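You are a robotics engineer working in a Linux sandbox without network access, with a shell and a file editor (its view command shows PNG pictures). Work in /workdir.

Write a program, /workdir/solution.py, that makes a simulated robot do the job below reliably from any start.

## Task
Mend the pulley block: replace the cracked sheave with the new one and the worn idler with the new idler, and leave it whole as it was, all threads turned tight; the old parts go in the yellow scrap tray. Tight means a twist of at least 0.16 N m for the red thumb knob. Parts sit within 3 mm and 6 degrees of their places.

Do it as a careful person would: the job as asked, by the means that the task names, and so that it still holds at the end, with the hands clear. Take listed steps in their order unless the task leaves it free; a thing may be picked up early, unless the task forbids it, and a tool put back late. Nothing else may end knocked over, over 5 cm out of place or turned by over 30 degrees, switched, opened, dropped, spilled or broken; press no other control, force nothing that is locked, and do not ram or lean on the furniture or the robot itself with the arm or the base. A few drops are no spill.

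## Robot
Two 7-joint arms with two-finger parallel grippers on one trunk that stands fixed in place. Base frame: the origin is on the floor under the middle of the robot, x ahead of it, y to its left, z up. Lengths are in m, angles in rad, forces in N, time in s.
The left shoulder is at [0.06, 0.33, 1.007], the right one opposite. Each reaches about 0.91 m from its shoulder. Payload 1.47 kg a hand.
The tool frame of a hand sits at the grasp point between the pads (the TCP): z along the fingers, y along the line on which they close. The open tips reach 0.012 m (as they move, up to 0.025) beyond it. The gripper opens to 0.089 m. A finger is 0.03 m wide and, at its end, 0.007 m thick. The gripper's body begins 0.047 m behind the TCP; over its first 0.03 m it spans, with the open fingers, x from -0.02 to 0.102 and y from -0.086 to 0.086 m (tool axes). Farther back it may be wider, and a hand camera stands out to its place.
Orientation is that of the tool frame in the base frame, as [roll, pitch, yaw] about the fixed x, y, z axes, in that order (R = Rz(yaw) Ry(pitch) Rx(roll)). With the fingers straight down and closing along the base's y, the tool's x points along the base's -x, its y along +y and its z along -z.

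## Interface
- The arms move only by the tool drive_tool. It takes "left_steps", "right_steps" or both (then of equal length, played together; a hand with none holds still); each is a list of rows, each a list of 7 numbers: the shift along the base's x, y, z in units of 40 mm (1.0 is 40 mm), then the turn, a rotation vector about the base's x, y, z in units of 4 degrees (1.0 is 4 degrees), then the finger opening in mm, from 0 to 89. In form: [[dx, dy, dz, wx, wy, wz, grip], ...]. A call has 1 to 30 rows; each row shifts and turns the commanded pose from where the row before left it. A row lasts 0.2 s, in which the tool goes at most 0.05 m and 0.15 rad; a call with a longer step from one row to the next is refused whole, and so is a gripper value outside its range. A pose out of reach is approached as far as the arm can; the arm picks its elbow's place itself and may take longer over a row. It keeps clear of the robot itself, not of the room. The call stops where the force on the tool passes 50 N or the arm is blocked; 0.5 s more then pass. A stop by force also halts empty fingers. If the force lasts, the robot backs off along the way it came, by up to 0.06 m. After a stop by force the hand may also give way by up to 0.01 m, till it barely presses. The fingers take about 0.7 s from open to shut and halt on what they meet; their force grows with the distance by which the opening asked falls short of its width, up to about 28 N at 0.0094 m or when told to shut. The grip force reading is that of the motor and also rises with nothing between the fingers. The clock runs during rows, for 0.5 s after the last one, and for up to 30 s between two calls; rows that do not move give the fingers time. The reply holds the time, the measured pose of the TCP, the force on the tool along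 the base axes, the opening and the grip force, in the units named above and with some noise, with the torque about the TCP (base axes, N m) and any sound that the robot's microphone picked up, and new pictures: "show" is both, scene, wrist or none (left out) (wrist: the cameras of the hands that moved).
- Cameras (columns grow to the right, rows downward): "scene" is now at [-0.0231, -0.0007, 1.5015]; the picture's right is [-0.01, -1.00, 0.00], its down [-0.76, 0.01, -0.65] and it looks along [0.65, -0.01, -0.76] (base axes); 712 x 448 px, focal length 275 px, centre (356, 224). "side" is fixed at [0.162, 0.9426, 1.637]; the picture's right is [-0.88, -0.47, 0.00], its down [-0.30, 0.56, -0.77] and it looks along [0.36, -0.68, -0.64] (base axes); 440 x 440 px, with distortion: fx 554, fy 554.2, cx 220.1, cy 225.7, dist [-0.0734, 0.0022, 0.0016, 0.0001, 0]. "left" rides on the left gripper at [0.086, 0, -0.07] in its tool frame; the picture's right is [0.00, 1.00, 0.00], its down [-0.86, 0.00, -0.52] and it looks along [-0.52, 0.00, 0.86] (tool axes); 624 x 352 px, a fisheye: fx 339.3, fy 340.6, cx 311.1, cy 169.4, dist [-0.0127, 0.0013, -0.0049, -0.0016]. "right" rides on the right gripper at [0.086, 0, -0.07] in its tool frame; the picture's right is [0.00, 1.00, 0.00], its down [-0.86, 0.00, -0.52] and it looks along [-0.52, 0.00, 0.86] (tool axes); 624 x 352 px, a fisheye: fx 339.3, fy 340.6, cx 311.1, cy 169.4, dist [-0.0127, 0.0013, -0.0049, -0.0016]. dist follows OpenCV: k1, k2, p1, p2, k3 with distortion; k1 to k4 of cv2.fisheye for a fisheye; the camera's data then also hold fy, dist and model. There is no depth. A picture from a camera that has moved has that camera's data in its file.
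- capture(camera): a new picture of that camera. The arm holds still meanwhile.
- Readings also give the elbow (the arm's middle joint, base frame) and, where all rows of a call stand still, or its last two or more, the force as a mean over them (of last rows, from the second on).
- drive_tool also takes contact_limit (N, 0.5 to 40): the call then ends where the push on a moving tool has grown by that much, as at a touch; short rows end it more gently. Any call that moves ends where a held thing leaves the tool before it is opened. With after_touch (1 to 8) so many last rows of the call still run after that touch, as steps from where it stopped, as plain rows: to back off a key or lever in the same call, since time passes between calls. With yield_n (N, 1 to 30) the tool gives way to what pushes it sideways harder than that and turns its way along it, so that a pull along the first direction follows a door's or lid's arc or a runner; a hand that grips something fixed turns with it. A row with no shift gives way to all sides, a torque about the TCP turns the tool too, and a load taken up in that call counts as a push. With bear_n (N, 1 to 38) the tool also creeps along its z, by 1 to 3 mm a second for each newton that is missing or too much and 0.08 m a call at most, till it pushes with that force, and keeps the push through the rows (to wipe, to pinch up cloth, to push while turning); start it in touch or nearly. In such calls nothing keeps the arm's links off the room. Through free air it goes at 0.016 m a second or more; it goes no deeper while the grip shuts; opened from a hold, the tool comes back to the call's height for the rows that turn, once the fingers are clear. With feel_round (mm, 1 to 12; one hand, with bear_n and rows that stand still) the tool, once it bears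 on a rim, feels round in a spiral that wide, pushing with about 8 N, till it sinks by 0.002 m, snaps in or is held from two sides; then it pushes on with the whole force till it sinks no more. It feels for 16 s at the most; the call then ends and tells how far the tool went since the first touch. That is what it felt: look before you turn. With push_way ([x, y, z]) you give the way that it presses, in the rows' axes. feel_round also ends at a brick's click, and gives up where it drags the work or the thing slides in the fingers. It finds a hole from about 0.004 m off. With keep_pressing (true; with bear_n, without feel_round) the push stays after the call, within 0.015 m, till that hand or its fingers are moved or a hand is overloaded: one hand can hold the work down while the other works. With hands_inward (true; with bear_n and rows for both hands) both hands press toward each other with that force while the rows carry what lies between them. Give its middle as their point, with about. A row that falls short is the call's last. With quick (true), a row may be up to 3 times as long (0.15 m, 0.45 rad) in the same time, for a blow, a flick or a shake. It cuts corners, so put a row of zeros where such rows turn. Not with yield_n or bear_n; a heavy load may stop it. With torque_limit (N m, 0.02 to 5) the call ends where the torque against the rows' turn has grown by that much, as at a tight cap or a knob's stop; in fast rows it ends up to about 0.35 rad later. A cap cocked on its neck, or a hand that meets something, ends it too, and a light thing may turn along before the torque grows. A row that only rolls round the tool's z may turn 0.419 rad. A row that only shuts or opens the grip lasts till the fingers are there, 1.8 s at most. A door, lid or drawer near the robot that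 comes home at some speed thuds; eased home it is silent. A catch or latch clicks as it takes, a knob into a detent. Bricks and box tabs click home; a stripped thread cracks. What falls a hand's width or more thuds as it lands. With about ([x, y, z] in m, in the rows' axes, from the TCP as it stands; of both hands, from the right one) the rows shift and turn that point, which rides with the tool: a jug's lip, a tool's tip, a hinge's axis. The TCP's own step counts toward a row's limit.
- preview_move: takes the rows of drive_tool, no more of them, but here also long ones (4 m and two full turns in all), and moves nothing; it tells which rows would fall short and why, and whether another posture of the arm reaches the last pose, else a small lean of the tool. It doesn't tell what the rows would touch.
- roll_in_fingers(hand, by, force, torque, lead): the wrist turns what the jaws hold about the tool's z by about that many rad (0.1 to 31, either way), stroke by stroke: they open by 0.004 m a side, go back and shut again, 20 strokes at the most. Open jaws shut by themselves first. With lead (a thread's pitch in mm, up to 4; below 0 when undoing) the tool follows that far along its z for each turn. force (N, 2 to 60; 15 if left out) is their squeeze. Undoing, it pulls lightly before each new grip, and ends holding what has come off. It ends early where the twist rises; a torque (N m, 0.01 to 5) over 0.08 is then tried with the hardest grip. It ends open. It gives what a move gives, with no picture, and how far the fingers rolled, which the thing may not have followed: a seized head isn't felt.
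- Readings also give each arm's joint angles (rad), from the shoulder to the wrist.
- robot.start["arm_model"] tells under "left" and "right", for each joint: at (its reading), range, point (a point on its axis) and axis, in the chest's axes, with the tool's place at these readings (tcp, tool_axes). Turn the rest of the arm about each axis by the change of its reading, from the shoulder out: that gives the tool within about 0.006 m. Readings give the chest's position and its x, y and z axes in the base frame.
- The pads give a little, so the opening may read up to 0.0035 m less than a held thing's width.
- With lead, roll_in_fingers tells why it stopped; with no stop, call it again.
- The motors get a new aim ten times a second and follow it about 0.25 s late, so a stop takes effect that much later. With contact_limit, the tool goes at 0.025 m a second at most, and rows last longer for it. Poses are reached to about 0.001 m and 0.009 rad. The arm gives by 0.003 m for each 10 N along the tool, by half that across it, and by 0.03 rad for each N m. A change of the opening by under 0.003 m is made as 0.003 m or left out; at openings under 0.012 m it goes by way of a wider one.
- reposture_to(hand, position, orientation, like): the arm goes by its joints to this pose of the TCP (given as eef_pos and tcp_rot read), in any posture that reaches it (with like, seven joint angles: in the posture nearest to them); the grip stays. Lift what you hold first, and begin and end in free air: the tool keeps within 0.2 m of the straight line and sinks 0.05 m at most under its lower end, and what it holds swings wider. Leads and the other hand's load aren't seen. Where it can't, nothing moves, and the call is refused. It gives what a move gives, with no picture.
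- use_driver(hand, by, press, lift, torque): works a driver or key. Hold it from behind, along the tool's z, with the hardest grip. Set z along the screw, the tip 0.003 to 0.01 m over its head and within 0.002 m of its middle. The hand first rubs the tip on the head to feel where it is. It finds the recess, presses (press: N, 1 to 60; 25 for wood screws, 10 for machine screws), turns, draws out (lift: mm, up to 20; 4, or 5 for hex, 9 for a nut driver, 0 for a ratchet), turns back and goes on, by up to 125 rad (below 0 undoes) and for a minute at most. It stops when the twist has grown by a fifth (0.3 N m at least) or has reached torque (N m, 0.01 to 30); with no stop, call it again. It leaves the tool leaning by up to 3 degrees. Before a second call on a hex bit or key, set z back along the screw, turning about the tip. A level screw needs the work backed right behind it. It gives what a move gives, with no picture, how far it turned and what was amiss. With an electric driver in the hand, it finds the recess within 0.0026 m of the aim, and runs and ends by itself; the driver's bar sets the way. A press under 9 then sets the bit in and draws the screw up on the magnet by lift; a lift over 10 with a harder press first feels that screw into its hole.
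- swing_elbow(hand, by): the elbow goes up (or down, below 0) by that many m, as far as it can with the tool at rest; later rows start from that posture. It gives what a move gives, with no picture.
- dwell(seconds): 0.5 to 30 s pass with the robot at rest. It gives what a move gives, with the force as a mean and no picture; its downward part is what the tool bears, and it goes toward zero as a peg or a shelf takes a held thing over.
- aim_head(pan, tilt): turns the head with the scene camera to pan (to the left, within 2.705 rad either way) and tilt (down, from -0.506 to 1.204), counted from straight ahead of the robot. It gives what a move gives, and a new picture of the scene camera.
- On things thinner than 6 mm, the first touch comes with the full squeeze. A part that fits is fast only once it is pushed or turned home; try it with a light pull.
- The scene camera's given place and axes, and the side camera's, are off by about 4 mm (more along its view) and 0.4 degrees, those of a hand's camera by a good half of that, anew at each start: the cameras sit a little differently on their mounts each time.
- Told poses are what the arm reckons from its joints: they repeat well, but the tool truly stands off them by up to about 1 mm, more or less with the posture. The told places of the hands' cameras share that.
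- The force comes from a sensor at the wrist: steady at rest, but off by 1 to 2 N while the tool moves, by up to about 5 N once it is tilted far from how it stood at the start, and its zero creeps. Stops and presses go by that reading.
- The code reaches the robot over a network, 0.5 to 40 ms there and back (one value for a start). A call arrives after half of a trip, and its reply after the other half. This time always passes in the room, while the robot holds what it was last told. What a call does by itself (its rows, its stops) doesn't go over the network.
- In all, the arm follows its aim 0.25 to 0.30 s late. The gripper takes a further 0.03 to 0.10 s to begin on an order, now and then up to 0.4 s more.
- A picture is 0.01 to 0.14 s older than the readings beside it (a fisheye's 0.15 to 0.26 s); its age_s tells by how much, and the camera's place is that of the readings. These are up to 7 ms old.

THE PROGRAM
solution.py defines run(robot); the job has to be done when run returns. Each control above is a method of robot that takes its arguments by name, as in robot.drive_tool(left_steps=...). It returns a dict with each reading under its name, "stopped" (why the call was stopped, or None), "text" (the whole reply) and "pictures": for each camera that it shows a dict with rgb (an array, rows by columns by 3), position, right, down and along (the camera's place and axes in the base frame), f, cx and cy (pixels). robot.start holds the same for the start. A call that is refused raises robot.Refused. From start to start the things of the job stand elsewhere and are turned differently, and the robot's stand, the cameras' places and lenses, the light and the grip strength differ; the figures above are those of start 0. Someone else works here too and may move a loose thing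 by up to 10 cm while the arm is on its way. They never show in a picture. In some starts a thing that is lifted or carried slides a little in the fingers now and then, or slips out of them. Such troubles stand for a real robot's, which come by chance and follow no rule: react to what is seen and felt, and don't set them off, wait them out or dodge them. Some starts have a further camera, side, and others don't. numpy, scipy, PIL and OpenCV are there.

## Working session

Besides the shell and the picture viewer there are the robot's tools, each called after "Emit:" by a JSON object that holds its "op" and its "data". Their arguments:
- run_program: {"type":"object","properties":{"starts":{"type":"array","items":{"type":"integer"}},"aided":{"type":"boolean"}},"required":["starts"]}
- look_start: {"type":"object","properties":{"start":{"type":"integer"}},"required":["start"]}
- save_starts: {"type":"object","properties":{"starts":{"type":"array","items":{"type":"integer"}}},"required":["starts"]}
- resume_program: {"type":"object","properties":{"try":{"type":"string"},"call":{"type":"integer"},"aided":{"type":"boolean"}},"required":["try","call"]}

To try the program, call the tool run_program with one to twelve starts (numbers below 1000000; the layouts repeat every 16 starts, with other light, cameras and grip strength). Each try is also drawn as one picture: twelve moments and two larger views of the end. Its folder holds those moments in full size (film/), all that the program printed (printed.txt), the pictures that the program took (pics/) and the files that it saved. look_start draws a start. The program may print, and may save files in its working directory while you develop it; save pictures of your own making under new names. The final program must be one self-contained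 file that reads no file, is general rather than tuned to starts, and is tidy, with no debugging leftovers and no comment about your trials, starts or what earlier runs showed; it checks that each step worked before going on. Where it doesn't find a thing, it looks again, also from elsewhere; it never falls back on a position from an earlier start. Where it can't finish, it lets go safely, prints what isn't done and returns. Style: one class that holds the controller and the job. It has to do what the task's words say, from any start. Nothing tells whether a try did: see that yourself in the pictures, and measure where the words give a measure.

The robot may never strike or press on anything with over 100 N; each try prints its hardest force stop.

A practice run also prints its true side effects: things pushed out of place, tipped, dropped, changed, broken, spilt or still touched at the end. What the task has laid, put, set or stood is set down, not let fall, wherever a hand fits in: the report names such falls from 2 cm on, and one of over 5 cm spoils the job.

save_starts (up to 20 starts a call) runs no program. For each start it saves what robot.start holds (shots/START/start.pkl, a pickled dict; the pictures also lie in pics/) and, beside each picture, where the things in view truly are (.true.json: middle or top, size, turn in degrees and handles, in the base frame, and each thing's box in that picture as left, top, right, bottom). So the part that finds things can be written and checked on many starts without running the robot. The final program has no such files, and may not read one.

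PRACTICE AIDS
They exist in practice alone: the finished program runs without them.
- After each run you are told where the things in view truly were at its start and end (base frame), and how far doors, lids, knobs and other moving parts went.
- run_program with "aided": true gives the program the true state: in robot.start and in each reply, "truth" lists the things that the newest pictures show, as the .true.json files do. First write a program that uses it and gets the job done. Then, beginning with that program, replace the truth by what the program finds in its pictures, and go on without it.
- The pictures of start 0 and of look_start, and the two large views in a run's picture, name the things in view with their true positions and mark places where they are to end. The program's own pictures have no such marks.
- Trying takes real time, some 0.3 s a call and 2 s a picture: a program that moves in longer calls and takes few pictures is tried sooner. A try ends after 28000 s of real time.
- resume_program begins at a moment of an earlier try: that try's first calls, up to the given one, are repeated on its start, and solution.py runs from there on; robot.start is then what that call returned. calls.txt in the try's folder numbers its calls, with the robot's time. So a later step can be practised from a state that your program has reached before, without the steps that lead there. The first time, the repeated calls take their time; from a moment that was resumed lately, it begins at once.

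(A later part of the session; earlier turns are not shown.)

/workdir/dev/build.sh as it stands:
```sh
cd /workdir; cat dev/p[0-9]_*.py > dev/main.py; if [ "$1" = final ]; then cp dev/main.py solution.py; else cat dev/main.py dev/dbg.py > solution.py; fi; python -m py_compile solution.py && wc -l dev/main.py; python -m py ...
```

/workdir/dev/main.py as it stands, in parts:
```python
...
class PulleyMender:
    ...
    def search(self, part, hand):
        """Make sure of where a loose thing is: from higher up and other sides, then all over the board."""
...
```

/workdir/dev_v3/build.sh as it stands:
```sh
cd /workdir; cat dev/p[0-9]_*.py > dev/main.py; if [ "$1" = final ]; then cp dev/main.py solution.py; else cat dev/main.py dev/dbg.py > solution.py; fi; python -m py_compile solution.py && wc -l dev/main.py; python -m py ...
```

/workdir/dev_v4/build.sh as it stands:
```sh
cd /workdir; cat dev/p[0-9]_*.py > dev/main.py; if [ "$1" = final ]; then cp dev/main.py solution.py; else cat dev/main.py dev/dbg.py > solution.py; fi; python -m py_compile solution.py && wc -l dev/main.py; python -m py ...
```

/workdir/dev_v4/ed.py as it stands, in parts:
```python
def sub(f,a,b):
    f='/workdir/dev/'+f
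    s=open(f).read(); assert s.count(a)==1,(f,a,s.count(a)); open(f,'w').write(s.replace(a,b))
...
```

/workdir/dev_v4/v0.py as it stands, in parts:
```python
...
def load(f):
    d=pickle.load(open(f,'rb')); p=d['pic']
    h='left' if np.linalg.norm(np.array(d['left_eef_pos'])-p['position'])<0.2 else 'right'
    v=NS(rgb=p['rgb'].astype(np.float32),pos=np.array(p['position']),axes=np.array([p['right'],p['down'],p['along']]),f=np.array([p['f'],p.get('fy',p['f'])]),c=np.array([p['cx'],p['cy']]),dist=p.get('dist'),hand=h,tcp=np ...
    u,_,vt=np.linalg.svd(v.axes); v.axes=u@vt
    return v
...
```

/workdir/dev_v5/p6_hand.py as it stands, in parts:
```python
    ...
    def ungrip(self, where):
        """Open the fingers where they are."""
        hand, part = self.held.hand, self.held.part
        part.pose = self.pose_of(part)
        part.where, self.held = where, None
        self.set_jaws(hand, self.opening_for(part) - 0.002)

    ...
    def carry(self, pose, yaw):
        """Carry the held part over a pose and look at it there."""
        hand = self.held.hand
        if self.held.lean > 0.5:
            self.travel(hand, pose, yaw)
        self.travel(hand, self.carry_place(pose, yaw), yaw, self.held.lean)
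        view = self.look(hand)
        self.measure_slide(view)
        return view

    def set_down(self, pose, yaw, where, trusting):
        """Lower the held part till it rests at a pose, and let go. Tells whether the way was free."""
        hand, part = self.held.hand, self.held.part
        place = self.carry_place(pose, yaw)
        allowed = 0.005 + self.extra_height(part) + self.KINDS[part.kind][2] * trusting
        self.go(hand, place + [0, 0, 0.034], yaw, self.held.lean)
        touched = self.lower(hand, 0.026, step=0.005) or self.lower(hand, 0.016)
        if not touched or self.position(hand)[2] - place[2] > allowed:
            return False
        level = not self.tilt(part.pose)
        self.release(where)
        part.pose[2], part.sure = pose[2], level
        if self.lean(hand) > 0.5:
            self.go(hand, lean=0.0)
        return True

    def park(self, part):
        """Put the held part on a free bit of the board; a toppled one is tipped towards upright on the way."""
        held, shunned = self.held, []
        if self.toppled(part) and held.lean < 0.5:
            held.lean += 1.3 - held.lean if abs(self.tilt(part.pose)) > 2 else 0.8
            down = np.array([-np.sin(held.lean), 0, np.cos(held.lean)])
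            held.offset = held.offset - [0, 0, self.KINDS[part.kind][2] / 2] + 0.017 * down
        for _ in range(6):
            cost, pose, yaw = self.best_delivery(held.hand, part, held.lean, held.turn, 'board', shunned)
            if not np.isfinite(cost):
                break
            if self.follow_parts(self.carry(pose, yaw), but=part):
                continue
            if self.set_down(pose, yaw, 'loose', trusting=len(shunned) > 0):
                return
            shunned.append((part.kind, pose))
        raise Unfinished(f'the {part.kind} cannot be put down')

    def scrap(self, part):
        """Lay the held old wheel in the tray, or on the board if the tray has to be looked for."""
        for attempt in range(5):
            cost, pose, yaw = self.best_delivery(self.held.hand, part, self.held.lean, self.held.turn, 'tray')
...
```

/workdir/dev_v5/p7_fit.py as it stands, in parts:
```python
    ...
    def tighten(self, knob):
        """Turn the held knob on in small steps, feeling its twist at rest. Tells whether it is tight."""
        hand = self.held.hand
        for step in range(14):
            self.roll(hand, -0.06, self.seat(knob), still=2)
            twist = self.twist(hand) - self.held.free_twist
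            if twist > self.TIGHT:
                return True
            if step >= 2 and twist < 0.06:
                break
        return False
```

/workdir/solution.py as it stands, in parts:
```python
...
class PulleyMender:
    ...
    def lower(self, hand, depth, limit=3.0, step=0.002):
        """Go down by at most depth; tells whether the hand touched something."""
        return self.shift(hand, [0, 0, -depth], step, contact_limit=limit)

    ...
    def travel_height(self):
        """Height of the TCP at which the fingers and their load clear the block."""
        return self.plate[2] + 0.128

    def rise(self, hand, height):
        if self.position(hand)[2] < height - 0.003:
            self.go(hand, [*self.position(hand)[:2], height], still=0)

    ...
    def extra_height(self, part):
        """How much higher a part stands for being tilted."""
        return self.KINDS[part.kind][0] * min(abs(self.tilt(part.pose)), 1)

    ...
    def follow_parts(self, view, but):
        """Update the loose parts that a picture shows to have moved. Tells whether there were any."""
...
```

```bash
cd /workdir; cat dev/p5_look.py; cat dev/dbg.py
```

```text
    # ------------------------------------------------------------------ looking

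    def look(self, camera):
        picture = self.robot.capture(camera=camera)['pictures'][camera]
        return self.make_view(picture, camera if camera in self.HANDS else None)

    def overviews(self):
        """Pictures of the whole bench with the arms out of the way, from one side after another."""
        for hand in self.HANDS:
            self.rest(hand)
        yield self.look('scene')
        for pan in (0.0, 0.5, -0.5):
            self.readings.update(self.robot.aim_head(pan=pan, tilt=0.85))
            yield self.look('scene')

    def survey(self):
        """Find the block, the board, the tray and the new wheels, and list the parts."""
        found = {}
        for view in self.overviews():
            plate = self.find_block(view)
            if plate is None:
                continue
            self.board = self.find_board(view, plate)
            plate[2] = self.board[2]
            self.plate = self.adjust([view], 'plate', plate, [0.02, 0.02, 0, 0, 0, 0.1], (5.0, 2.0))
            for kind in ('tray', 'new sheave', 'new idler'):
                found[kind] = self.bench_spots(view, kind)[:1] or found.get(kind)
            if all(found.values()):
                break
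        if not found.get('tray'):
            raise Unfinished('the pulley block or the scrap tray is not to be seen')
        for kind, side in (('knob', 1), ('knob', -1), ('bar', 0), ('spacer', 1), ('spacer', -1), ('old sheave', 1),
                           ('old idler', -1), ('new sheave', 1), ('new idler', -1), ('tray', 0)):
            loose = kind in found
            pose = (found[kind] or [self.board])[0] if loose else self.plate
            self.parts.append(SimpleNamespace(kind=kind, side=side, where='loose' if loose else 'pin', pose=pose.copy(),
                                              sure=not loose, raised=0.0, spot=0j, done=kind == 'tray'))
        self.tray = self.parts[-1]

    def bench_spots(self, view, kind):
        """Where an overview shows something like this, places on the board first."""
        spots = self.candidates(view, kind, self.board, 0.5)
        if kind == 'tray':
            spots = [self.scan([view], kind, spot, 0.04, 0.004, np.arange(-5, 5) * np.pi / 20) for spot in spots]
        return sorted(spots, key=lambda spot: max(self.gap('board', self.board, spot), 0))

    def calibrate(self, hand, first):
        """Measure the block from several sides, and with it the hand's camera."""
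        views = []
        for turn, above, side in ((-2.5, 0.07, 0), (-1.3, -0.015, 1), (0.0, 0.03, 0), (1.3, -0.015, -1), (2.5, 0.0, 0)):
            place = self.within_reach(hand, self.on_plate(side, 0), self.travel_height() + above)
            self.travel(hand, place, self.middle_yaw[hand] + turn * self.wrist_sign[hand], above=above)
            views.append(self.look(hand))
            if first and len(views) == 1:
                self.meet_block(hand, views[0])
        slack = [0.005, 0.005, 0.0002 if first else 0.0007, 0, 0, 0.03]
        plate = self.adjust(views, 'plate', self.plate, slack, (10.0, 6.0, 3.0), calibrate=True)
        plate = self.adjust(views, 'block', np.r_[plate[:2], self.plate[2], plate[3:]], slack, (3.0, 2.0, 1.5), True)
        if np.median([self.agreement(view, 'plate', plate[None]) for view in views]) < 0.45:
            raise Unfinished(f'the {hand} camera cannot make out the block')
        self.plate = np.r_[plate[:2], self.plate[2], plate[3:]]

    def meet_block(self, hand, view):
        """Correct the overview's places by a near look, and their height by touching the cover bar."""
        rough = self.plate
        plate = self.scan([view], 'plate', rough, 0.027, 0.003, np.arange(-2, 3) * 0.025, np.arange(-4, 5) * 0.005)
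        self.plate = self.adjust([view], 'plate', plate, [0.01, 0.01, 0.01, 0, 0, 0.05], (5.0, 3.0, 1.5))
        if self.agreement(view, 'plate', self.plate[None])[0] < 0.4:
            raise Unfinished('the block is not where the overview showed it')
        bar_top = self.SEATS['bar'] + self.KINDS['bar'][2] + self.finger_reach(0)
        self.set_jaws(hand, 0.0)
        self.go(hand, self.plate[:3] + [0, 0, bar_top + 0.018])
        if not self.lower(hand, 0.036):
            raise Unfinished('the cover bar cannot be felt')
        self.plate[2] = self.position(hand)[2] - bar_top
        self.rise(hand, self.travel_height())
        self.set_jaws(hand, 0.089)
        for pose in (self.board, *(part.pose for part in self.parts)):
            pose[:3] += (self.plate - rough)[:3]

    def follow_plate(self, view):
        """Measure the plate anew, as it may have shifted. Tells by how much."""
        plate = self.adjust([view], 'plate', self.plate, [0.001, 0.001, 0, 0, 0, 0.01], (5.0, 3.0, 1.5))
        score = self.agreement(view, 'plate', plate[None])[0]
        if score < 0.55:
            guesses = [self.plate] + (self.candidates(view, 'plate', self.plate, 0.12, 2) if score < 0.3 else [])
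            other, other_score = max((self.pinpoint(view, 'plate', guess, 0.012, 0.08) for guess in guesses),
                                     key=lambda fit: fit[1])
            if other_score > score + 0.1:
                plate, score = other, other_score
        if score < 0.3:
            return 0.0
        plate[5] = self.plate[5] + self.wrap(plate[5] - self.plate[5], np.pi)
        old, self.plate = self.plate, plate
        return np.linalg.norm((plate - old)[:2])

    def has_support(self, part, pose):
        """Whether something can lie level there: above the board only on the plate, below it only off its edge."""
        height = pose[2] - self.plate[2]
        if height > 0.007:
            return self.gap('plate', self.plate, pose) < 0.002
        return height > -0.007 or self.gap('board', self.board, pose) > self.KINDS[part.kind][0] - 0.012

    def could_be(self, view, part, pose):
        """Whether what the picture shows at a pose is in full view and is not another part."""
        kind = part.kind
        if self.share_in_sight(view, kind, pose) < (0.55 if kind == 'tray' else 0.75):
            return False
        top = self.top_of(kind, pose)[0]
        for other, other_pose in self.obstacles(but=part):
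            if other in (kind, self.LOOK_ALIKES.get(kind)):
                other_top = self.top_of(other, other_pose)[0]
                behind = view.place + (top - view.place) * (other_top - view.place)[2] / (top - view.place)[2]
                if np.linalg.norm(behind - other_top) < 0.014:
                    return False
        return True

    def convincing(self, view, kind, pose, score, expected):
        """Whether to trust a match. Glare may pale a thing where it is expected; a faint one must show by colour."""
        if self.plain_to_see(view, kind, pose):
            return expected or self.has_its_colour(view, kind, pose)
        if kind == 'tray':
            return self.has_its_colour(view, kind, pose)
        if kind == 'bar':
            return expected or score > 0.57
        return self.colour_contrast(view, kind, pose[None])[0] > 0.5

    def locate(self, view, part, radius=0.13):
        """The pose of a loose part as a hand's camera shows it, or None."""
        kind = part.kind

        def fits():
            yield self.pinpoint(view, kind, part.pose, 0.004, 0.63 if kind == 'knob' else 0.05)
            near_misses = []
            for level in (0, self.KINDS['plate'][2], -self.BOARD_THICKNESS)[:1 if kind == 'tray' else 3]:
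                for spot in self.candidates(view, kind, np.r_[part.pose[:2], self.plate[2] + level], radius, 4):
                    pose, score = self.pinpoint(view, kind, spot, 0.002, 0.05)
                    if self.has_support(part, pose):
                        yield pose, score
                    if kind != 'tray' and self.could_be(view, part, pose) and self.has_its_colour(view, kind, pose):
                        near_misses.append((pose, score))
            for pose, _ in sorted(near_misses, key=lambda fit: -fit[1])[:3]:
                pose, score = self.free_fit([view], kind, pose)
                yield pose, score - 0.07
            if self.lies(kind):
                for spot in self.candidates(view, kind, np.r_[part.pose[:2], self.plate[2]], radius, 4, fallen=True):
                    pose, score = self.toppled_fit([view], kind, self.top_of(kind, spot)[0])
                    yield pose, score - 0.07

        best, best_score = None, 0.45
        for index, (pose, score) in enumerate(fits()):
            if (score > best_score and self.could_be(view, part, pose)
                    and self.convincing(view, kind, pose, score, expected=part.sure and index == 0)):
                best, best_score = pose, score
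                if score > (0.52 if kind == 'tray' or self.toppled(part) else 0.68):
                    break
        if best is not None and kind in self.PERIODS and not best[3:5].any():
            best[5] = part.pose[5] + self.wrap(best[5] - part.pose[5], self.PERIODS[kind])
        return best

    def note(self, part, pose):
        """Record where a loose part lies. Tells whether that is clearly not where it was thought to be."""
        axes = Rotation.from_euler('xyz', [part.pose[3:], pose[3:]]).apply([0, 0, 1])
        change, part.pose = pose - part.pose, pose
        turned = abs(change[5]) * self.KINDS[part.kind][1] * (part.kind in self.PERIODS and not self.toppled(part))
        moved = max(np.linalg.norm(change[:3]), 0.5 * turned, 0.03 * np.linalg.norm(axes[1] - axes[0])) > 0.008
        part.sure &= not moved
        return moved

    def follow_parts(self, view, but):
        """Update the loose parts that a picture shows to have moved. Tells whether there were any."""
        moved = False
        for part in self.parts:
            if part is not but and part.where == 'loose' and part.kind != 'tray':
                near = np.linalg.norm(part.pose[:2] - view.place[:2]) < 0.22
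                if near and self.share_in_sight(view, part.kind, part.pose) > 0.75:
                    pose = self.locate(view, part)
                    if pose is not None and not self.tilt(pose) and np.linalg.norm((pose - part.pose)[:2]) > 0.018:
                        moved |= self.note(part, pose)
        return moved

    def examine(self, part, view):
        """Look from the other side too, for how high a loose part lies and its tilt. Tells whether the looks agree."""
        hand = view.hand
        yaw = self.yaw(hand) - np.copysign(2.4, self.yaw(hand) - self.middle_yaw[hand])
        self.travel(hand, self.within_reach(hand, part.pose, self.travel_height()), yaw)
        views = [each for each in (view, self.look(hand)) if self.share_in_sight(each, part.kind, part.pose) > 0.4]
        pose, score = self.free_fit(views, part.kind, part.pose)
        if self.lies(part.kind) and score < 0.75:
            fallen = self.toppled_fit(views, part.kind, self.middle_of(part.kind, part.pose))
            pose, score = max((pose, score), fallen, key=lambda fit: fit[1])
        if abs(self.tilt(pose)) < 0.003 / self.KINDS[part.kind][1]:
            levels = np.array([self.floor_under(pose), self.plate[2], pose[2]])
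            level = levels[abs(levels - pose[2]) < 0.004][0]
            pose = self.adjust(views, part.kind, np.r_[pose[:2], level, 0, 0, pose[5]],
                               [0.003, 0.003, 0, 0, 0, 0.1 * (part.kind in self.PERIODS)])
        part.pose = pose
        return score > 0.4

    def search(self, part, hand):
        """Make sure of where a loose thing is: from higher up and other sides, then all over the board."""
        def places():
            yield part.pose
            if self.KINDS[part.kind][3]:
                yield from self.bench_spots(next(self.overviews()), part.kind)[:3]
            for along, across in product((0.0, 0.15, -0.15, 0.3, -0.3), (-0.1, 0.05)):
                shift = complex(across, along) * np.exp(1j * self.board[5])
                yield self.board + [shift.real, shift.imag, 0, 0, 0, 0]

        last_seen, part.sure = part.pose, False
        for index, place in enumerate(places()):
            hand = self.nearest_hand(place) if index else hand
            for turn in (0.0, 1.6, -1.6)[:3 if index == 0 else 2 if index < 4 else 1]:
                part.pose = np.r_[place[:2], self.plate[2], 0, 0, last_seen[5]]
                over = self.within_reach(hand, place, self.travel_height() + 0.04)
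                self.jaws[hand] = 0.089
                self.travel(hand, over, self.middle_yaw[hand] + turn, above=0.04)
                view = self.look(hand)
                pose = self.locate(view, part, 0.16)
                if pose is not None:
                    part.pose = pose
                    part.sure = part.kind == 'tray' or self.examine(part, view)
                if part.sure:
                    return
        part.pose = last_seen
        raise Unfinished(f'the {part.kind} is not to be found')

    def refit_held(self, view, changes, margin):
        """Take the change of the held part's pose that the picture likes best, if it is better by a margin."""
        held = self.held
        guess = self.pose_of(held.part)
        scores = self.agreement(view, held.part.kind, guess + np.r_[np.zeros((1, 6)), changes])
        if scores.max() > max(scores[0] + margin, 0.35):
            change = changes[scores.argmax() - 1]
            held.offset = held.offset + change[:3] @ view.tool
            held.turn += change[5]

    def measure_grip(self, view):
        """Measure where along the pads the gripped part lies while it still rests."""
        kind = self.held.part.kind
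        across = np.arange(-6, 7) * 0.00025 if kind == 'knob' else [0.0]
        turns = {'knob': np.arange(-10, 11) * 0.04, 'bar': np.arange(-20, 21) * 0.002}.get(kind, [0.0])
        grid = np.array(list(product(np.arange(-20, 21) * 0.00025, across, turns)))
        shifts = (grid[:, 0] + 1j * grid[:, 1]) * np.exp(1j * self.yaw(view.hand))
        self.refit_held(view, np.c_[shifts.real, shifts.imag, np.zeros((len(grid), 3)), grid[:, 2]], 0.0)

    def measure_slide(self, view):
        """Measure how far the lifted part has slid down between the fingers."""
        drops = np.arange(-0.005, self.KINDS[self.held.part.kind][2], 0.0005)
        self.refit_held(view, np.outer(drops, [0, 0, -1, 0, 0, 0]), 0.15)


# ---------------- development logging (not part of the final program)
import pickle, traceback, functools
np.set_printoptions(precision=1, suppress=True, linewidth=200)
TN={'knob':'red thumb knob','spacer':'brass spacer','bar':'cover bar','tray':'yellow scrap tray','old sheave':'cracked sheave','old idler':'worn idler','plate':'pulley bracket'}
LOG=open('log.txt','w',buffering=1)
def L(*a): print(*a,file=LOG)
class Spy:
    def __init__(s,r): s.r=r; s.start=r.start; s.Refused=r.Refused; s.n=0; s.truth=r.start.get('truth')
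    def __getattr__(s,name):
        def f(**k):
            rep=getattr(s.r,name)(**k); s.n+=1
            if rep.get('truth'): s.truth=rep['truth']
            if name=='drive_tool':
                h='left' if 'left_steps' in k else 'right'; rows=np.array(k[h+'_steps']); t=rows.sum(0)
                ex=' | '.join(l for l in rep['text'].split('\n') if not l.startswith(('left_','right_','time','chest','head','left joints','right joints')))
                L(f"    #{s.n} t{rep['time']:.0f} {h[0]} n{len(rows)} d{t[:3]*40} w{t[5]*4:.0f} g{rows[-1,6]:.0f}",*[f'{a[:3]}={b}' for a,b in k.items() if 'steps' not in a],'->',np.array(rep[h+'_eef_pos'])*1e3,'F',np.array(rep[h+'_force']),'Tz',rep[h+'_ft_torque'][2],'W%.1f'%(rep[h+'_grip_width']*1e3),'J',np.array(rep[h+'_joint angles'])[[0,1,2,6]],ex[:110])
            return rep
        return f
class Dbg(PulleyMender):
    def look(s,cam):
        rep=s.robot.capture(camera=cam); pic=rep['pictures'][cam]
        d={k:v for k,v in s.readings.items() if k not in('pictures','arm_model')}; d['truth']=rep.get('truth')
        d['pic']={k:v for k,v in pic.items() if k!='rgb'}; d['png']=cv2.imencode('.png',pic['rgb'])[1]
        d['state']={k:v for k,v in vars(s).items() if k not in('robot','readings','troubles')}; d['stack']=[f.name for f in traceback.extract_stack()[-5:-1] if f.name!='w']
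        pickle.dump(d,open(f'snap_{s.robot.n:04d}.pkl','wb')); L(f'    #{s.robot.n} look',cam,d['stack'][-1])
        return s.make_view(pic,cam if cam in s.HANDS else None)
    def err(s,kind,pose):
        ts=[t for t in s.robot.truth or [] if t['name']==TN.get(kind,kind)]
        if pose is None: return 'None'
        if not ts: return f'{kind} at {pose[:3]*1e3} rpy{np.degrees(pose[3:])}'
        t=min(ts,key=lambda t:np.linalg.norm(np.array(t['centre'])-pose[:3]))
        return f"{kind} at {pose[:3]*1e3} rpy{np.degrees(pose[3:])} ERR {(pose[:3]-np.r_[t['centre'][:2],t['foot_top_z'][0]])*1e3} tyaw {t['yaw']+90} tilt {t['tilt']}"
def wrap(name,after=None,before=True):
    g=getattr(PulleyMender,name)
    def w(s,*a,**k):
        args=[getattr(x,'kind',None) or (x if isinstance(x,(str,bool)) else '') for x in a]
        if before: L(('== ' if name=='transfer' else '  ')+name,*args,f"t{s.readings['time']:.0f}")
        try: r=g(s,*a,**k)
        except Exception as e: L('  !!',name,repr(e)); raise
        if after: L('  >',name,after(s,r,*a))
        return r
    setattr(Dbg,name,w)
for n in 'transfer pick park scrap fit unscrew screw_down recover search lift_off release shove'.split(): wrap(n)
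wrap('survey',lambda s,r:[s.err('plate',s.plate),]+[s.err(p.kind,p.pose) for p in s.parts[-3:]])
wrap('calibrate',lambda s,r,h:(s.err('plate',s.plate),s.lens[h]*1e3))
wrap('meet_block',lambda s,r,*a:s.err('plate',s.plate))
wrap('follow_plate',lambda s,r,v:s.err('plate',s.plate)+' score %.2f'%s.agreement(v,'plate',s.plate[None])[0],False)
wrap('examine',lambda s,r,p,v:s.err(p.kind,p.pose)+f' sure {p.sure}',False)
wrap('probe',lambda s,r,h,t,o,*d:f'off {o*1e3:.1f} miss {(s.position(h)-t)[:2]*1e3} sunk {r and round(r*1e3,1)} F {s.force(h)}',False)
wrap('tighten',lambda s,r,k:f'{r} Tz {s.twist(s.held.hand)} zero {s.held.free_twist} raised {k.raised*1e3:.1f}',False)
wrap('unfold',lambda s,r,h,y:np.round(s.joints(h),2).tolist())
wrap('locate',lambda s,r,v,p,*a:p.kind+' None' if r is None else s.err(p.kind,r)+' score %.2f'%s.agreement(v,p.kind,r[None])[0],False)
for n in ('measure_grip','measure_slide'): wrap(n,lambda s,r,v:s.err(s.held.part.kind,s.pose_of(s.held.part))+' score %.2f'%s.agreement(v,s.held.part.kind,s.pose_of(s.held.part)[None])[0]+f' off {s.held.offset*1e3}',False)
wrap('plan_pick',lambda s,r,*a:r and f'{r.hand} lean {r.lean} yaw {np.degrees(r.yaw):.0f} open {r.opening} cost {r.cost:.2f} direct {r.direct}',False)
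wrap('plan_shove',lambda s,r,*a:vars(r),False)
wrap('carry',lambda s,r,p,y:f'{(p-s.plate)[:2]*1e3} turn {np.degrees(p[5]):.0f} yaw {np.degrees(y):.0f} lean {s.held.lean}',False)
for n in 'thread_on start_knob holds_on_thread set_down close_in'.split(): wrap(n,lambda s,r,*a:r,False)
def run(robot):
    m=Dbg(Spy(robot))
    try: m.work()
    except Exception: L(traceback.format_exc()); print(traceback.format_exc()[-600:])
    L('END t',m.readings['time'])
```

```bash
cd /workdir; cat dev/rs.sh; cat dev/ed.py; ls dev; grep -n -E '^    #54[0-9]|^    #33[0-9]' runs/028_start106/log.txt | sed -n 11,20p | cut -c1-150; grep -E '^    #55[2-3]' runs/028_start106/log.txt | cut -c100-330; ls runs/028_start106/snap_05[3-5]*; ls runs/028_start103/snap_03[23]*
```

```text
# rs.sh RUN CALL KIND GOAL : continue one transfer from a snapshot
cd /workdir; sh dev/build.sh; cat dev/main.py dev/dbg.py dev/res.py > solution.py
cat >> solution.py <<F
def run(robot):
    m=resumed(robot,'/workdir/runs/$1/snap_$(printf %04d $2).pkl',$2)
    part=[p for p in m.named('$3') if not p.done][0]
    try: m.transfer(part,'$4'); print('done',part.where,m.readings['time'])
    except Exception: print(traceback.format_exc()[-500:])
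F
def sub(f,a,b):
    f='/workdir/dev/'+f
    s=open(f).read(); assert s.count(a)==1,(f,a,s.count(a)); open(f,'w').write(s.replace(a,b))
def between(f,a,z,b):
    f='/workdir/dev/'+f
    s=open(f).read(); i=s.index(a); j=s.index(z,i) if z else len(s); open(f,'w').write(s[:i]+b+s[j:])
brief.sh
build.sh
cal1.npy
crop.py
dbg.py
drop.py
e1.py
e2.py
e20.py
e21.py
e22.py
e23.py
e24.py
e3.py
e4.py
e5.py
e6.py
e7.py
e8.py
ed.py
lib.py
main.py
mont.py
odd.sh
off.py
p0_head.py
p1_arm.py
p2_vision.py
p3_find.py
p4_plan.py
p5_look.py
p6_hand.py
p7_fit.py
p8_job.py
res.py
rs.sh
run.sh
see.py
snapmont.py
state.py
t1.py
t10.py
t11.py
t12.py
t13.py
t14.py
t15.py
t16.py
t17.py
t18.py
t19.py
t2.py
t20.py
t21.py
t22.py
t23.py
t24.py
t25.py
t26.py
t27.py
t28.py
t3.py
t4.py
t5.py
t6.py
t7.py
t8.py
t9.py
v0.py
863:    #540 look left pick
865:    #541 t768 l n5 d[  0.9   1.2 -48.8] w0 g57 -> [680.9  88.8 850.8] F [-0.6 -0.1  0.2] Tz 0.0 W56.8 J [ 0.9  1.1 -1.   0.7] 
866:    #542 look left approach
868:    #543 t769 l n2 d[ 0.6 -0.7 -6.5] w-0 g57 -> [682.   87.6 843.9] F [-0.5  0.4  0.3] Tz -0.01 W56.8 J [ 0.9  1.1 -1.   0.7] 
869:    #544 t772 l n11 d[  0.    0.  -43.6] w0 g57 con=4.0 -> [682.3  88.1 799.8] F [-0.4  0.  -0.1] Tz -0.01 W56.8 J [ 0.9  1.1 -1.   0.7] 
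870:    #545 t773 l n1 d[0. 0. 0.] w0 g0 -> [682.2  88.2 799.6] F [-0.3  0.1 -0.4] Tz -0.01 W33.2 J [ 0.9  1.1 -1.   0.7] 
872:    #546 look left pick
875:    #547 t776 l n6 d[  0.    0.  100.5] w-0 g0 -> [682.5  88.5 901. ] F [-0.2 -0.1 -0.3] Tz -0.01 W33.2 J [ 0.9  1.  -1.   0.7] 
877:    #548 t776 l n2 d[0. 0. 0.] w-36 g0 -> [681.9  87.7 900.9] F [-0.2  0.4 -0.2] Tz -0.01 W33.2 J [ 0.9  1.  -1.   0.1] 
878:    #549 t778 l n7 d[-64.6  43.   -0.8] w-24 g0 -> [617.1 130.8 899.5] F [-0.3  0.1 -0.5] Tz -0.01 W33.2 J [ 1.1  0.7 -1.1 -0.4] 
33.2 J [ 1.8  1.2 -1.3 -1.9] left hand out of reach, approached as far as the arm can: row 2 (row 2: joint 5 at its end (1 is at the should
3.2 J [ 1.8  1.4 -1.3 -1.7] left hand out of reach, approached as far as the arm can: row 1 (row 1: joint 5 at its end (1 is at the should
runs/028_start106/snap_0534.pkl
runs/028_start106/snap_0537.pkl
runs/028_start106/snap_0540.pkl
runs/028_start106/snap_0542.pkl
runs/028_start106/snap_0546.pkl
runs/028_start106/snap_0551.pkl
runs/028_start106/snap_0559.pkl
runs/028_start103/snap_0322.pkl
runs/028_start103/snap_0325.pkl
runs/028_start103/snap_0328.pkl
runs/028_start103/snap_0330.pkl
runs/028_start103/snap_0334.pkl
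runs/028_start103/snap_0338.pkl
```

```bash
cd /workdir; python3 - <<'E'
import glob,re
# every leaning put-down in the logs so far: where, which hand, and whether the arm could get there
for f in sorted(glob.glob('runs/0[12]*_start*/log.txt')):
    L=open(f).read().split('\n')
    for i,l in enumerate(L):
        m=re.match(r'  > carry .* yaw (-?\d+) lean ([\d.]+)',l)
        if m and float(m.group(2))>0.5:
            prev=[x for x in L[max(0,i-6):i] if x.startswith('    #') and '->' in x][-1]
            res=next(x for x in L[i+1:i+30] if 'set_down' in x or 'carry' in x or 'END' in x or '!!' in x)
            nxt=[x for x in L[i+1:i+12] if x.startswith('    #') and '->' in x][:3]
            print(f[5:18].ljust(13),prev.split()[2],'yaw',m.group(1),'lean',m.group(2)[:3],re.search(r'-> (\[.*?\])',prev).group(1),re.search(r'J (\[.*?\])',prev).group(1),re.search(r'J (\[.*?\])',nxt[-1]).group(1) if nxt else '',res.strip()[:30])
E
```

```text
017_start9/lo l yaw 160 lean 0.8 [566.3 185.4 900.2] [ 1.1  0.1 -0.7 -2.2] [ 1.1  0.5 -0.8 -2.3] > set_down True
018_start9/lo l yaw 160 lean 0.8 [567.1 185.7 899.5] [ 1.1  0.1 -0.7 -2.2] [ 1.1  0.4 -0.8 -2.3] > set_down True
018_start9/lo l yaw 160 lean 0.8 [568.4 185.6 899.9] [ 0.9  0.1 -0.5 -2.2] [ 0.9  0.4 -0.6 -2.5] > set_down True
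018_start9/lo l yaw 160 lean 1.3 [563.9 187.  899.8] [ 1.8  0.6 -1.4 -2.5] [ 0.7  0.4 -0.4 -3. ] > set_down True
018_start9/lo l yaw 160 lean 1.3 [563.2 187.2 899.6] [ 1.8  0.6 -1.5 -2.4] [ 0.8  0.5 -0.5 -2.9] > set_down True
019_start9/lo l yaw 170 lean 1.3 [687.8 254.1 900.6] [-0.6  0.9  0.9 -0.7] [-0.5  1.2  0.7 -0.7] > set_down True
019_start9/lo l yaw 160 lean 0.8 [704.6 125.9 900.2] [ 0.3  0.5  0.2 -0.8] [ 0.   0.8  0.5 -0.8] > set_down True
020_start16/l l yaw 170 lean 1.3 [545.6 281.1 900. ] [ 0.8  0.7 -0.9  0.5] [ 0.8  1.2 -0.7  0.8] > set_down True
020_start24/l l yaw 170 lean 0.8 [718.9 218.7 899.8] [ 0.6  0.5 -0.3 -1.3] [ 0.6  0.8 -0.4 -1.9] > set_down True
020_start24/l l yaw 170 lean 0.8 [718.9 218.  900.1] [ 0.5  0.5 -0.2 -1.2] [ 0.6  0.7 -0.4 -2. ] > set_down True
021_start27/l l yaw 170 lean 0.8 [646.6 231.6 898.8] [ 0.5  0.3 -0.2 -2. ] [ 0.7  0.6 -0.5 -2.3] > set_down True
022_start22/l l yaw 180 lean 1.3 [638.7 380.1 899.8] [ 0.7  0.3 -0.8 -2.8] [ 0.6  0.6 -0.7 -2.7] > set_down True
022_start22/l l yaw 180 lean 0.8 [705.8 300.3 901.1] [ 0.1  0.4  0.1 -0.8] [-0.2  0.7  0.5 -0.8] > set_down True
022_start27/l l yaw 170 lean 0.8 [646.6 230.7 899.2] [ 0.1  0.3  0.1 -0.1] [ 0.1  0.6  0.1 -0.1] > set_down True
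022_start28/l r yaw -160 lean 0.8 [661.5 -13.7 899.3] [ 0.8  0.5 -0.4  0.4] [ 0.8  0.7 -0.4  0.4] > set_down True
023_start29/l r yaw -130 lean 0.8 [498.3 191.8 900.6] [ 0.9  0.5 -0.   0.1] [ 0.9  0.7 -0.1  0.1] > set_down True
028_start101/ r yaw -170 lean 0.8 [ 708.3 -170.9  899.7] [ 0.4  0.5 -0.1 -0.5] [ 0.2  0.7  0.2 -0.5] > set_down True
028_start101/ r yaw -140 lean 1.3 [561.1 120.  900. ] [ 0.4  0.8  0.4 -0.4] [ 0.5  1.1  0.4 -0.3] > set_down True
028_start101/ l yaw 160 lean 1.3 [564.2 138.6 899.6] [-0.3  0.7  0.7 -0.5] [-0.2  1.1  0.6 -0.5] > set_down True
028_start102/ l yaw 180 lean 1.3 [640.7 377.1 899.2] [ 0.7  0.3 -0.8 -2.8] [ 0.5  0.6 -0.6 -2.8] > set_down True
028_start103/ l yaw 170 lean 1.2 [580.4 271.5 900.5] [-0.7  0.6  0.8 -0.4] [-0.6  1.   0.6 -0.6] > set_down False
028_start103/ l yaw 190 lean 1.2 [580.2 423.6 900.5] [ 0.   0.4 -0.2  0.1] [-0.   0.8 -0.2  0.1] > set_down False
028_start103/ l yaw 160 lean 1.2 [566.  155.4 901.1] [ 0.5  0.4 -0.2  0.1] [ 0.5  0.8 -0.1  0.1] > set_down False
028_start103/ l yaw 170 lean 1.2 [569.8 210.4 900. ] [ 1.3  0.8 -1.1  0.8] [ 1.1  1.1 -0.8  0.8] > set_down False
028_start103/ l yaw 150 lean 1.2 [567.5  67.6 900.4] [ 0.3  0.5  0.2 -0.1] [ 0.3  0.8  0.2 -0.1] > set_down False
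028_start103/ l yaw 190 lean 1.2 [719.9 433.3 900.7] [ 0.   0.6 -0.2  0.2] [ 0.   1.  -0.2  0.2] > set_down False
028_start103/ l yaw 170 lean 1.2 [580.1 271.1 900.2] [-0.6  0.5  0.7 -0.3] [-0.5  0.9  0.5 -0.5] > set_down False
028_start103/ l yaw 190 lean 1.2 [580.2 424.1 899.9] [ 0.1  0.4 -0.3  0.1] [ 0.   0.8 -0.2  0.2] > set_down False
028_start103/ l yaw 160 lean 1.2 [565.5 156.  900.3] [ 0.3  0.4  0.1 -0. ] [ 0.3  0.8  0.1 -0. ] > set_down False
028_start103/ l yaw 170 lean 1.2 [570.2 211.8 900.4] [ 0.9  0.5 -0.6  0.3] [ 0.8  0.9 -0.5  0.4] > set_down False
028_start103/ l yaw 150 lean 1.2 [566.9  67.3 900.4] [ 0.7  0.5 -0.3  0.2] [ 0.7  0.9 -0.2  0.2] > set_down False
028_start103/ l yaw 190 lean 1.2 [720.4 434.3 899.7] [ 0.5  0.8 -0.9  0.7] [ 0.4  1.1 -0.7  0.7] > set_down False
028_start104/ l yaw 160 lean 1.3 [632.8 138.1 900.1] [-0.3  0.7  0.6 -0.4] [-0.2  1.1  0.5 -0.5] > set_down True
028_start105/ l yaw 160 lean 0.8 [570.8 182.  900.1] [ 0.9  0.1 -0.5 -2.2] [ 0.9  0.4 -0.6 -2.5] > set_down True
028_start105/ l yaw 160 lean 0.8 [570.3 182.9 900.2] [ 1.5  0.2 -1.1 -1.9] [ 1.4  0.6 -1.1 -2. ] > set_down True
028_start106/ r yaw -180 lean 1.1 [ 716.6 -330.6  899.7] [ 0.1  0.6 -0.1  0.1] [ 0.1  0.8 -0.1  0.1] > set_down True
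028_start106/ r yaw -180 lean 0.9 [ 732.8 -340.3  900.6] [ 0.4  0.5 -0.4 -1.9] [ 0.6  0.8 -0.6 -2.1] > set_down True
028_start106/ l yaw 160 lean 1.3 [602.5 137.  900.7] [ 1.6  0.6 -1.2 -2.5] [ 1.8  1.3 -1.3 -1.8] !! set_down Unfinished('the le
028_start106/ l yaw 160 lean 1.3 [602.6 137.2 899.7] [ 1.8  1.1 -1.4 -1.9] [ 1.8  1.3 -1.3 -1.8] !! set_down Unfinished('the le
028_start106/ l yaw 160 lean 0.8 [604.2 135.6 899.8] [ 1.5  0.5 -1.1 -1.5] [ 1.4  0.8 -1.  -1.8] > set_down True
028_start106/ r yaw -170 lean 0.8 [ 706.3 -171.4  900.2] [ 0.4  0.5 -0.1 -0.3] [ 0.2  0.7  0.1 -0.3] > set_down True
028_start108/ r yaw -130 lean 1.3 [493.6 146.4 899.4] [ 0.7  0.7  0.2 -0.1] [ 0.7  1.   0.1 -0.1] > set_down True
028_start108/ l yaw 160 lean 1.3 [565.8 135.5 899.2] [ 0.3  0.5  0.1 -0. ] [ 0.3  0.9  0.1 -0.1] > set_down True
028_start109/ r yaw -170 lean 0.8 [ 660.1 -183.6  899.9] [ 0.4  0.3 -0.2 -0.1] [ 0.3  0.6 -0.1  0. ] > set_down True
028_start110/ l yaw 170 lean 1.3 [520.  281.6 899.9] [ 0.   0.5  0.  -0. ] [-0.3  1.   0.3 -0.4] > set_down True
028_start110/ l yaw 170 lean 0.8 [665.4 243.3 900.3] [-0.4  0.4  0.7 -1.2] [-0.5  0.8  0.9 -1. ] > set_down True
```

```bash
cd /workdir/dev; python3 - <<'E'
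from ed import *
sub('p6_hand.py',"self.lower(hand, 0.026, step=0.005) or self.lower(hand, 0.016)","self.lower(hand, 0.026, step=0.005) or self.lower(hand, 0.016 + self.extra_height(part))")
sub('p6_hand.py',"""            if self.follow_parts(self.carry(pose, yaw), but=part):
                continue
            if self.set_down(pose, yaw, 'loose', trusting=len(shunned) > 0):
                return
            shunned.append((part.kind, pose))
""","""            try:
                if self.follow_parts(self.carry(pose, yaw), but=part):
                    continue
                if self.set_down(pose, yaw, 'loose', trusting=len(shunned) > 0):
                    return
                shunned.append((part.kind, pose))
            except Unfinished:
                # Where the arm cannot bend to a spot, the next one has to be well away from it.
                shunned.append(('plate', pose))
""")
sub('p8_job.py',"""        hand = self.held.hand
        self.ungrip('loose')
        self.rise(hand, self.travel_height())
        part.sure, part.raised""","""        print(f'The {part.kind} has slipped out of the fingers.')
        hand = self.held.hand
        self.ungrip('loose')
        self.rise(hand, self.travel_height())
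        part.sure, part.raised""")
sub('p7_fit.py',"""            if twist > self.TIGHT:
                return True""","""            if twist > self.TIGHT:
                print(f'A knob is tight at {twist:.2f} N m.')
                return True""")
E
cd /workdir; cat dev/res.py; sh dev/rs.sh 028_start106 540 knob pin; tail -8 solution.py
```

```text
def resumed(robot, snap, call):
    d=pickle.load(open(snap,'rb'))
    m=Dbg.__new__(Dbg); m.__dict__.update(d['state']); m.robot=Spy(robot); m.robot.n=call; m.troubles=(Unfinished,robot.Refused)
    m.readings={k:v for k,v in d.items() if k not in('state','png','pic','stack','truth')}; m.readings.update(robot.start)
    return m
1601 dev/main.py
    m=Dbg.__new__(Dbg); m.__dict__.update(d['state']); m.robot=Spy(robot); m.robot.n=call; m.troubles=(Unfinished,robot.Refused)
    m.readings={k:v for k,v in d.items() if k not in('state','png','pic','stack','truth')}; m.readings.update(robot.start)
    return m
def run(robot):
    m=resumed(robot,'/workdir/runs/028_start106/snap_0540.pkl',540)
    part=[p for p in m.named('knob') if not p.done][0]
    try: m.transfer(part,'pin'); print('done',part.where,m.readings['time'])
    except Exception: print(traceback.format_exc()[-500:])
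```

Emit:
{"op": "resume_program", "data": {"try": "028_start106", "call": 540, "aided": true}}

```text
start 106: the program ran to its end; ended at 963 s after 130 calls; force stops 0; side effects: pb worn1 was dropped, not set down; picture: runs/030_start106/film.png
truly, at the start (base frame, m): new sheave middle [0.556, 0.311, 0.781], turned -11.0 degrees; new idler middle [0.661, 0.246, 0.781], turned -134.0 degrees; cable keeper middle [0.62, -0.03, 0.806], turned -90.0 degrees; cover bar middle [0.62, -0.03, 0.83], turned -90.0 degrees; red thumb knob middle [0.62, 0.017, 0.845], turned -90.0 degrees; red thumb knob middle [0.62, -0.077, 0.845], turned -90.0 degrees; cracked sheave middle [0.62, 0.017, 0.806], turned -90.0 degrees; worn idler middle [0.62, -0.077, 0.806], turned -90.0 degrees; scrap top [0.61, -0.29, 0.776], turned -90.0 degrees; pulley bracket middle [0.62, -0.03, 0.809], turned -90.0 degrees; pulley board middle [0.65, -0.03, 0.766], turned -90.0 degrees; yellow scrap tray middle [0.61, -0.29, 0.784], turned -90.0 degrees
truly, at the end (base frame, m): brass spacer middle [0.553, 0.121, 0.777], turned -98.0 degrees; new sheave middle [0.612, 0.025, 0.806], turned -43.0 degrees; brass spacer middle [0.595, -0.067, 0.791], turned -101.0 degrees; brass spacer middle [0.532, -0.137, 0.777], turned -61.0 degrees; new idler middle [0.661, 0.083, 0.79], turned -129.0 degrees; cable keeper middle [0.604, -0.021, 0.806], turned -101.0 degrees; cover bar middle [0.736, -0.19, 0.776], turned -90.0 degrees; red thumb knob middle [0.612, 0.026, 0.845], turned 71.0 degrees; red thumb knob middle [0.596, -0.144, 0.786], turned 43.0 degrees; cracked sheave middle [0.608, -0.26, 0.785], turned -70.0 degrees; worn idler middle [0.609, -0.19, 0.781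], turned -56.0 degrees; scrap top [0.61, -0.29, 0.776], turned -90.0 degrees; pulley bracket middle [0.604, -0.021, 0.809], turned -101.0 degrees; pulley board middle [0.65, -0.03, 0.766], turned -90.0 degrees; pulley block leaflet middle [0.908, 0.047, 0.893], turned -92.0 degrees; yellow scrap tray middle [0.61, -0.29, 0.784], turned -90.0 degrees
truly, parts that move: check scale tare button slides from 0 (shut) to 2 (open) mm: -0 at the start, -0 to -0 on the way, -0 at the end
A knob is tight at 0.26 N m.
done pin 962.9
```

```bash
cd /workdir; sh dev/build.sh final; cmp solution.py dev/main.py && echo clean; ls runs/030_start106 runs/030_start106/film; grep -v '^    #' runs/030_start106/log.txt | cut -c1-160 | head -70; python3 - <<'E'
import pickle,glob,sys
sys.path.insert(0,'dev')
for f in ('runs/028_start106/snap_0540.pkl',sorted(glob.glob('runs/030_start106/snap_*'))[0]):
    d=pickle.load(open(f,'rb')); print(f)
    for t in d['truth']: print('   ',t['name'],t.get('centre'))
E
```

```text
1601 dev/main.py
clean
runs/030_start106:
calls.txt
film
film.png
log.txt
pics
printed.txt
snap_0542.pkl
snap_0545.pkl
snap_0548.pkl
snap_0551.pkl
snap_0553.pkl
snap_0557.pkl
snap_0562.pkl
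snap_0570.pkl
snap_0573.pkl
snap_0576.pkl
snap_0578.pkl
snap_0582.pkl
snap_0586.pkl
snap_0594.pkl
snap_0597.pkl
snap_0599.pkl
snap_0601.pkl
snap_0605.pkl
snap_0608.pkl
snap_0610.pkl
solution.py

runs/030_start106/film:
00_0s.png
01_38s.png
02_72s.png
03_108s.png
04_154s.png
05_219s.png
06_337s.png
07_464s.png
08_605s.png
09_709s.png
10_831s.png
11_963s.png
== transfer knob pin t762
  pick knob pin t762
  > plan_pick left lean 0.0 yaw 220 open 0.057 cost 6.23 direct False
  > locate knob None
  search knob left t764
  > locate knob at [662.1 244.6 786.9] rpy[  89.1  -17.6 -145.7] ERR [ 5.1 -7.4 21.9] tyaw -57.0 tilt 90 score 0.73
  > examine knob at [662.8 243.2 788.7] rpy[  90.6  -17.7 -146.7] ERR [ 5.8 -8.8 23.7] tyaw -57.0 tilt 90 sure False
  > plan_pick left lean 0.0 yaw 300 open 0.057 cost 6.86 direct False
  > locate knob at [663.4 242.7 788.7] rpy[  90.6  -17.7 -146.3] ERR [ 6.4 -9.3 23.7] tyaw -57.0 tilt 90 score 0.68
  > locate knob at [663.7 242.5 788.7] rpy[  90.6  -17.7 -146.1] ERR [ 6.7 -9.5 23.7] tyaw -57.0 tilt 90 score 0.74
  > close_in True
  > measure_grip knob at [657.8 253.5 773.1] rpy[   0.     0.  -123.1] ERR [-0.2  1.5  8.1] tyaw -58.0 tilt 90 score 0.37 off [ 2.4  0.7 27.9]
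  lift_off left knob t786
  park knob t789
  > measure_slide knob at [617.5 130.8 872.8] rpy[   0.     0.  -263.6] ERR [ 4.5 -2.2  4.8] tyaw 133.0 tilt 45 score 0.25 off [-9.8  0.7 29.3]
  > carry [ -2.9 160.7] turn -0 yaw 160 lean 0.8
  release loose t801
  > set_down True
  pick knob pin t806
  search knob left t806
  > locate knob at [606.3 136.2 778.4] rpy[42.4 27.9 32.6] ERR [-6.7  4.2 15.4] tyaw 135.0 tilt 47 score 0.91
  > examine knob at [607.1 135.4 778.7] rpy[37.8 26.9 31.9] ERR [-5.9  3.4 15.7] tyaw 135.0 tilt 47 sure False
  > plan_pick left lean 0.0 yaw 150 open 0.057 cost 6.49 direct False
  > locate knob at [607.  135.4 778.7] rpy[37.8 26.9 30.5] ERR [-6.   3.4 15.7] tyaw 135.0 tilt 47 score 0.91
  > locate knob at [606.4 135.  778.7] rpy[37.8 26.9 33.2] ERR [-6.6  3.  15.7] tyaw 135.0 tilt 47 score 0.88
  > close_in True
  > measure_grip knob at [616.5 129.6 772.1] rpy[ 0.   0.  26.4] ERR [ 3.5 -1.4  9.1] tyaw 135.0 tilt 47 score 0.43 off [ 3.6  0.  28.1]
  lift_off left knob t825
  park knob t827
  > measure_slide knob at [617.1 131.  873.8] rpy[ 0.   0.  36.7] ERR [ 5.1 -2.  -5.2] tyaw 139.0 tilt 1 score 0.10 off [-8.6  0.  29.4]
  > carry [ -2.9 160.7] turn -0 yaw 160 lean 0.8
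  release loose t836
  > set_down True
  pick knob pin t841
  search knob left t841
  > locate knob at [612.  132.4 772.1] rpy[ 0.   0.  34.2] ERR [0.  0.4 0.1] tyaw 142.0 tilt 0 score 0.80
  > examine knob at [612.6 132.  772.1] rpy[ 0.   0.  33.1] ERR [0.6 0.  0.1] tyaw 142.0 tilt 0 sure False
  > plan_pick left lean 0.0 yaw 303 open 0.047 cost 0.61 direct True
  > locate knob at [612.4 131.7 772.1] rpy[ 0.   0.  33.8] ERR [ 0.4 -0.3  0.1] tyaw 142.0 tilt 0 score 0.91
  > locate knob at [612.9 131.6 772.1] rpy[ 0.   0.  33.2] ERR [ 0.9 -0.4  0.1] tyaw 142.0 tilt 0 score 0.85
  > close_in True
  > measure_grip knob at [613.1 132.  772.1] rpy[ 0.   0.  35.5] ERR [1.1 0.  0.1] tyaw 142.0 tilt 0 score 0.76 off [ 0.2  0.7 28.5]
  lift_off left knob t854
  fit knob t856
  > measure_slide knob at [620.1  16.4 871.3] rpy[ 0.   0.  47.6] ERR [1.1 0.4 0.3] tyaw 154.0 tilt 0 score 0.74 off [ 0.2  0.7 28.5]
  > carry [-0. 47.] turn 0 yaw 316 lean 0.0
  > follow_plate plate at [603.9 -20.7 772.1] rpy[  0.    0.  -10.7] ERR [-0.1  0.3  0.1] tyaw -11.0 tilt 0 score 0.58
  > measure_slide knob at [612.7  25.3 872.1] rpy[ 0.   0.  47.6] ERR [0.7 0.3 0.1] tyaw 154.0 tilt 0 score 0.70 off [ 0.2  0.7 28.5]
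  > carry [ 8.8 46.2] turn -11 yaw 316 lean 0.0
  > follow_plate plate at [604.1 -20.5 772.1] rpy[  0.    0.  -10.7] ERR [0.1 0.5 0.1] tyaw -11.0 tilt 0 score 0.56
  > probe off 2.8+2.9j miss [2.5 2.5] sunk -0.3 F [-0.3  0.4 -0.2]
  > probe off 0.0+0.0j miss [0.6 0. ] sunk 4.1 F [-0.7  0.3 -0.2]
  > holds_on_thread True
  > start_knob True
  screw_down knob t881
  > tighten True Tz 0.25 zero -0.01 raised 0.0
  release pin t961
runs/028_start106/snap_0540.pkl
    new sheave [0.62, 0.017, 0.806]
    new idler [0.62, -0.077, 0.806]
    cable keeper [0.62, -0.03, 0.806]
    cover bar [0.621, -0.03, 0.83]
    red thumb knob [0.681, 0.088, 0.782]
    red thumb knob [0.612, -0.176, 0.786]
    cracked sheave [0.608, -0.26, 0.785]
    worn idler [0.609, -0.32, 0.785]
    scrap None
    pulley bracket [0.62, -0.03, 0.809]
    pulley board [0.65, -0.03, 0.766]
    pulley block leaflet [0.908, 0.047, 0.893]
    yellow scrap tray [0.61, -0.29, 0.784]
runs/030_start106/snap_0542.pkl
    brass spacer [0.553, 0.121, 0.777]
    new sheave [0.612, 0.025, 0.806]
    brass spacer [0.595, -0.067, 0.791]
    brass spacer [0.532, -0.137, 0.777]
    new idler [0.66, 0.083, 0.79]
    cable keeper [0.604, -0.021, 0.806]
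    cover bar [0.736, -0.19, 0.776]
    red thumb knob [0.657, 0.252, 0.788]
    red thumb knob [0.596, -0.144, 0.786]
    cracked sheave [0.608, -0.26, 0.785]
    worn idler [0.609, -0.19, 0.781]
    scrap None
    pulley bracket [0.604, -0.021, 0.809]
    pulley board [0.65, -0.03, 0.766]
    pulley block leaflet [0.908, 0.047, 0.893]
    yellow scrap tray [0.61, -0.29, 0.784]
```

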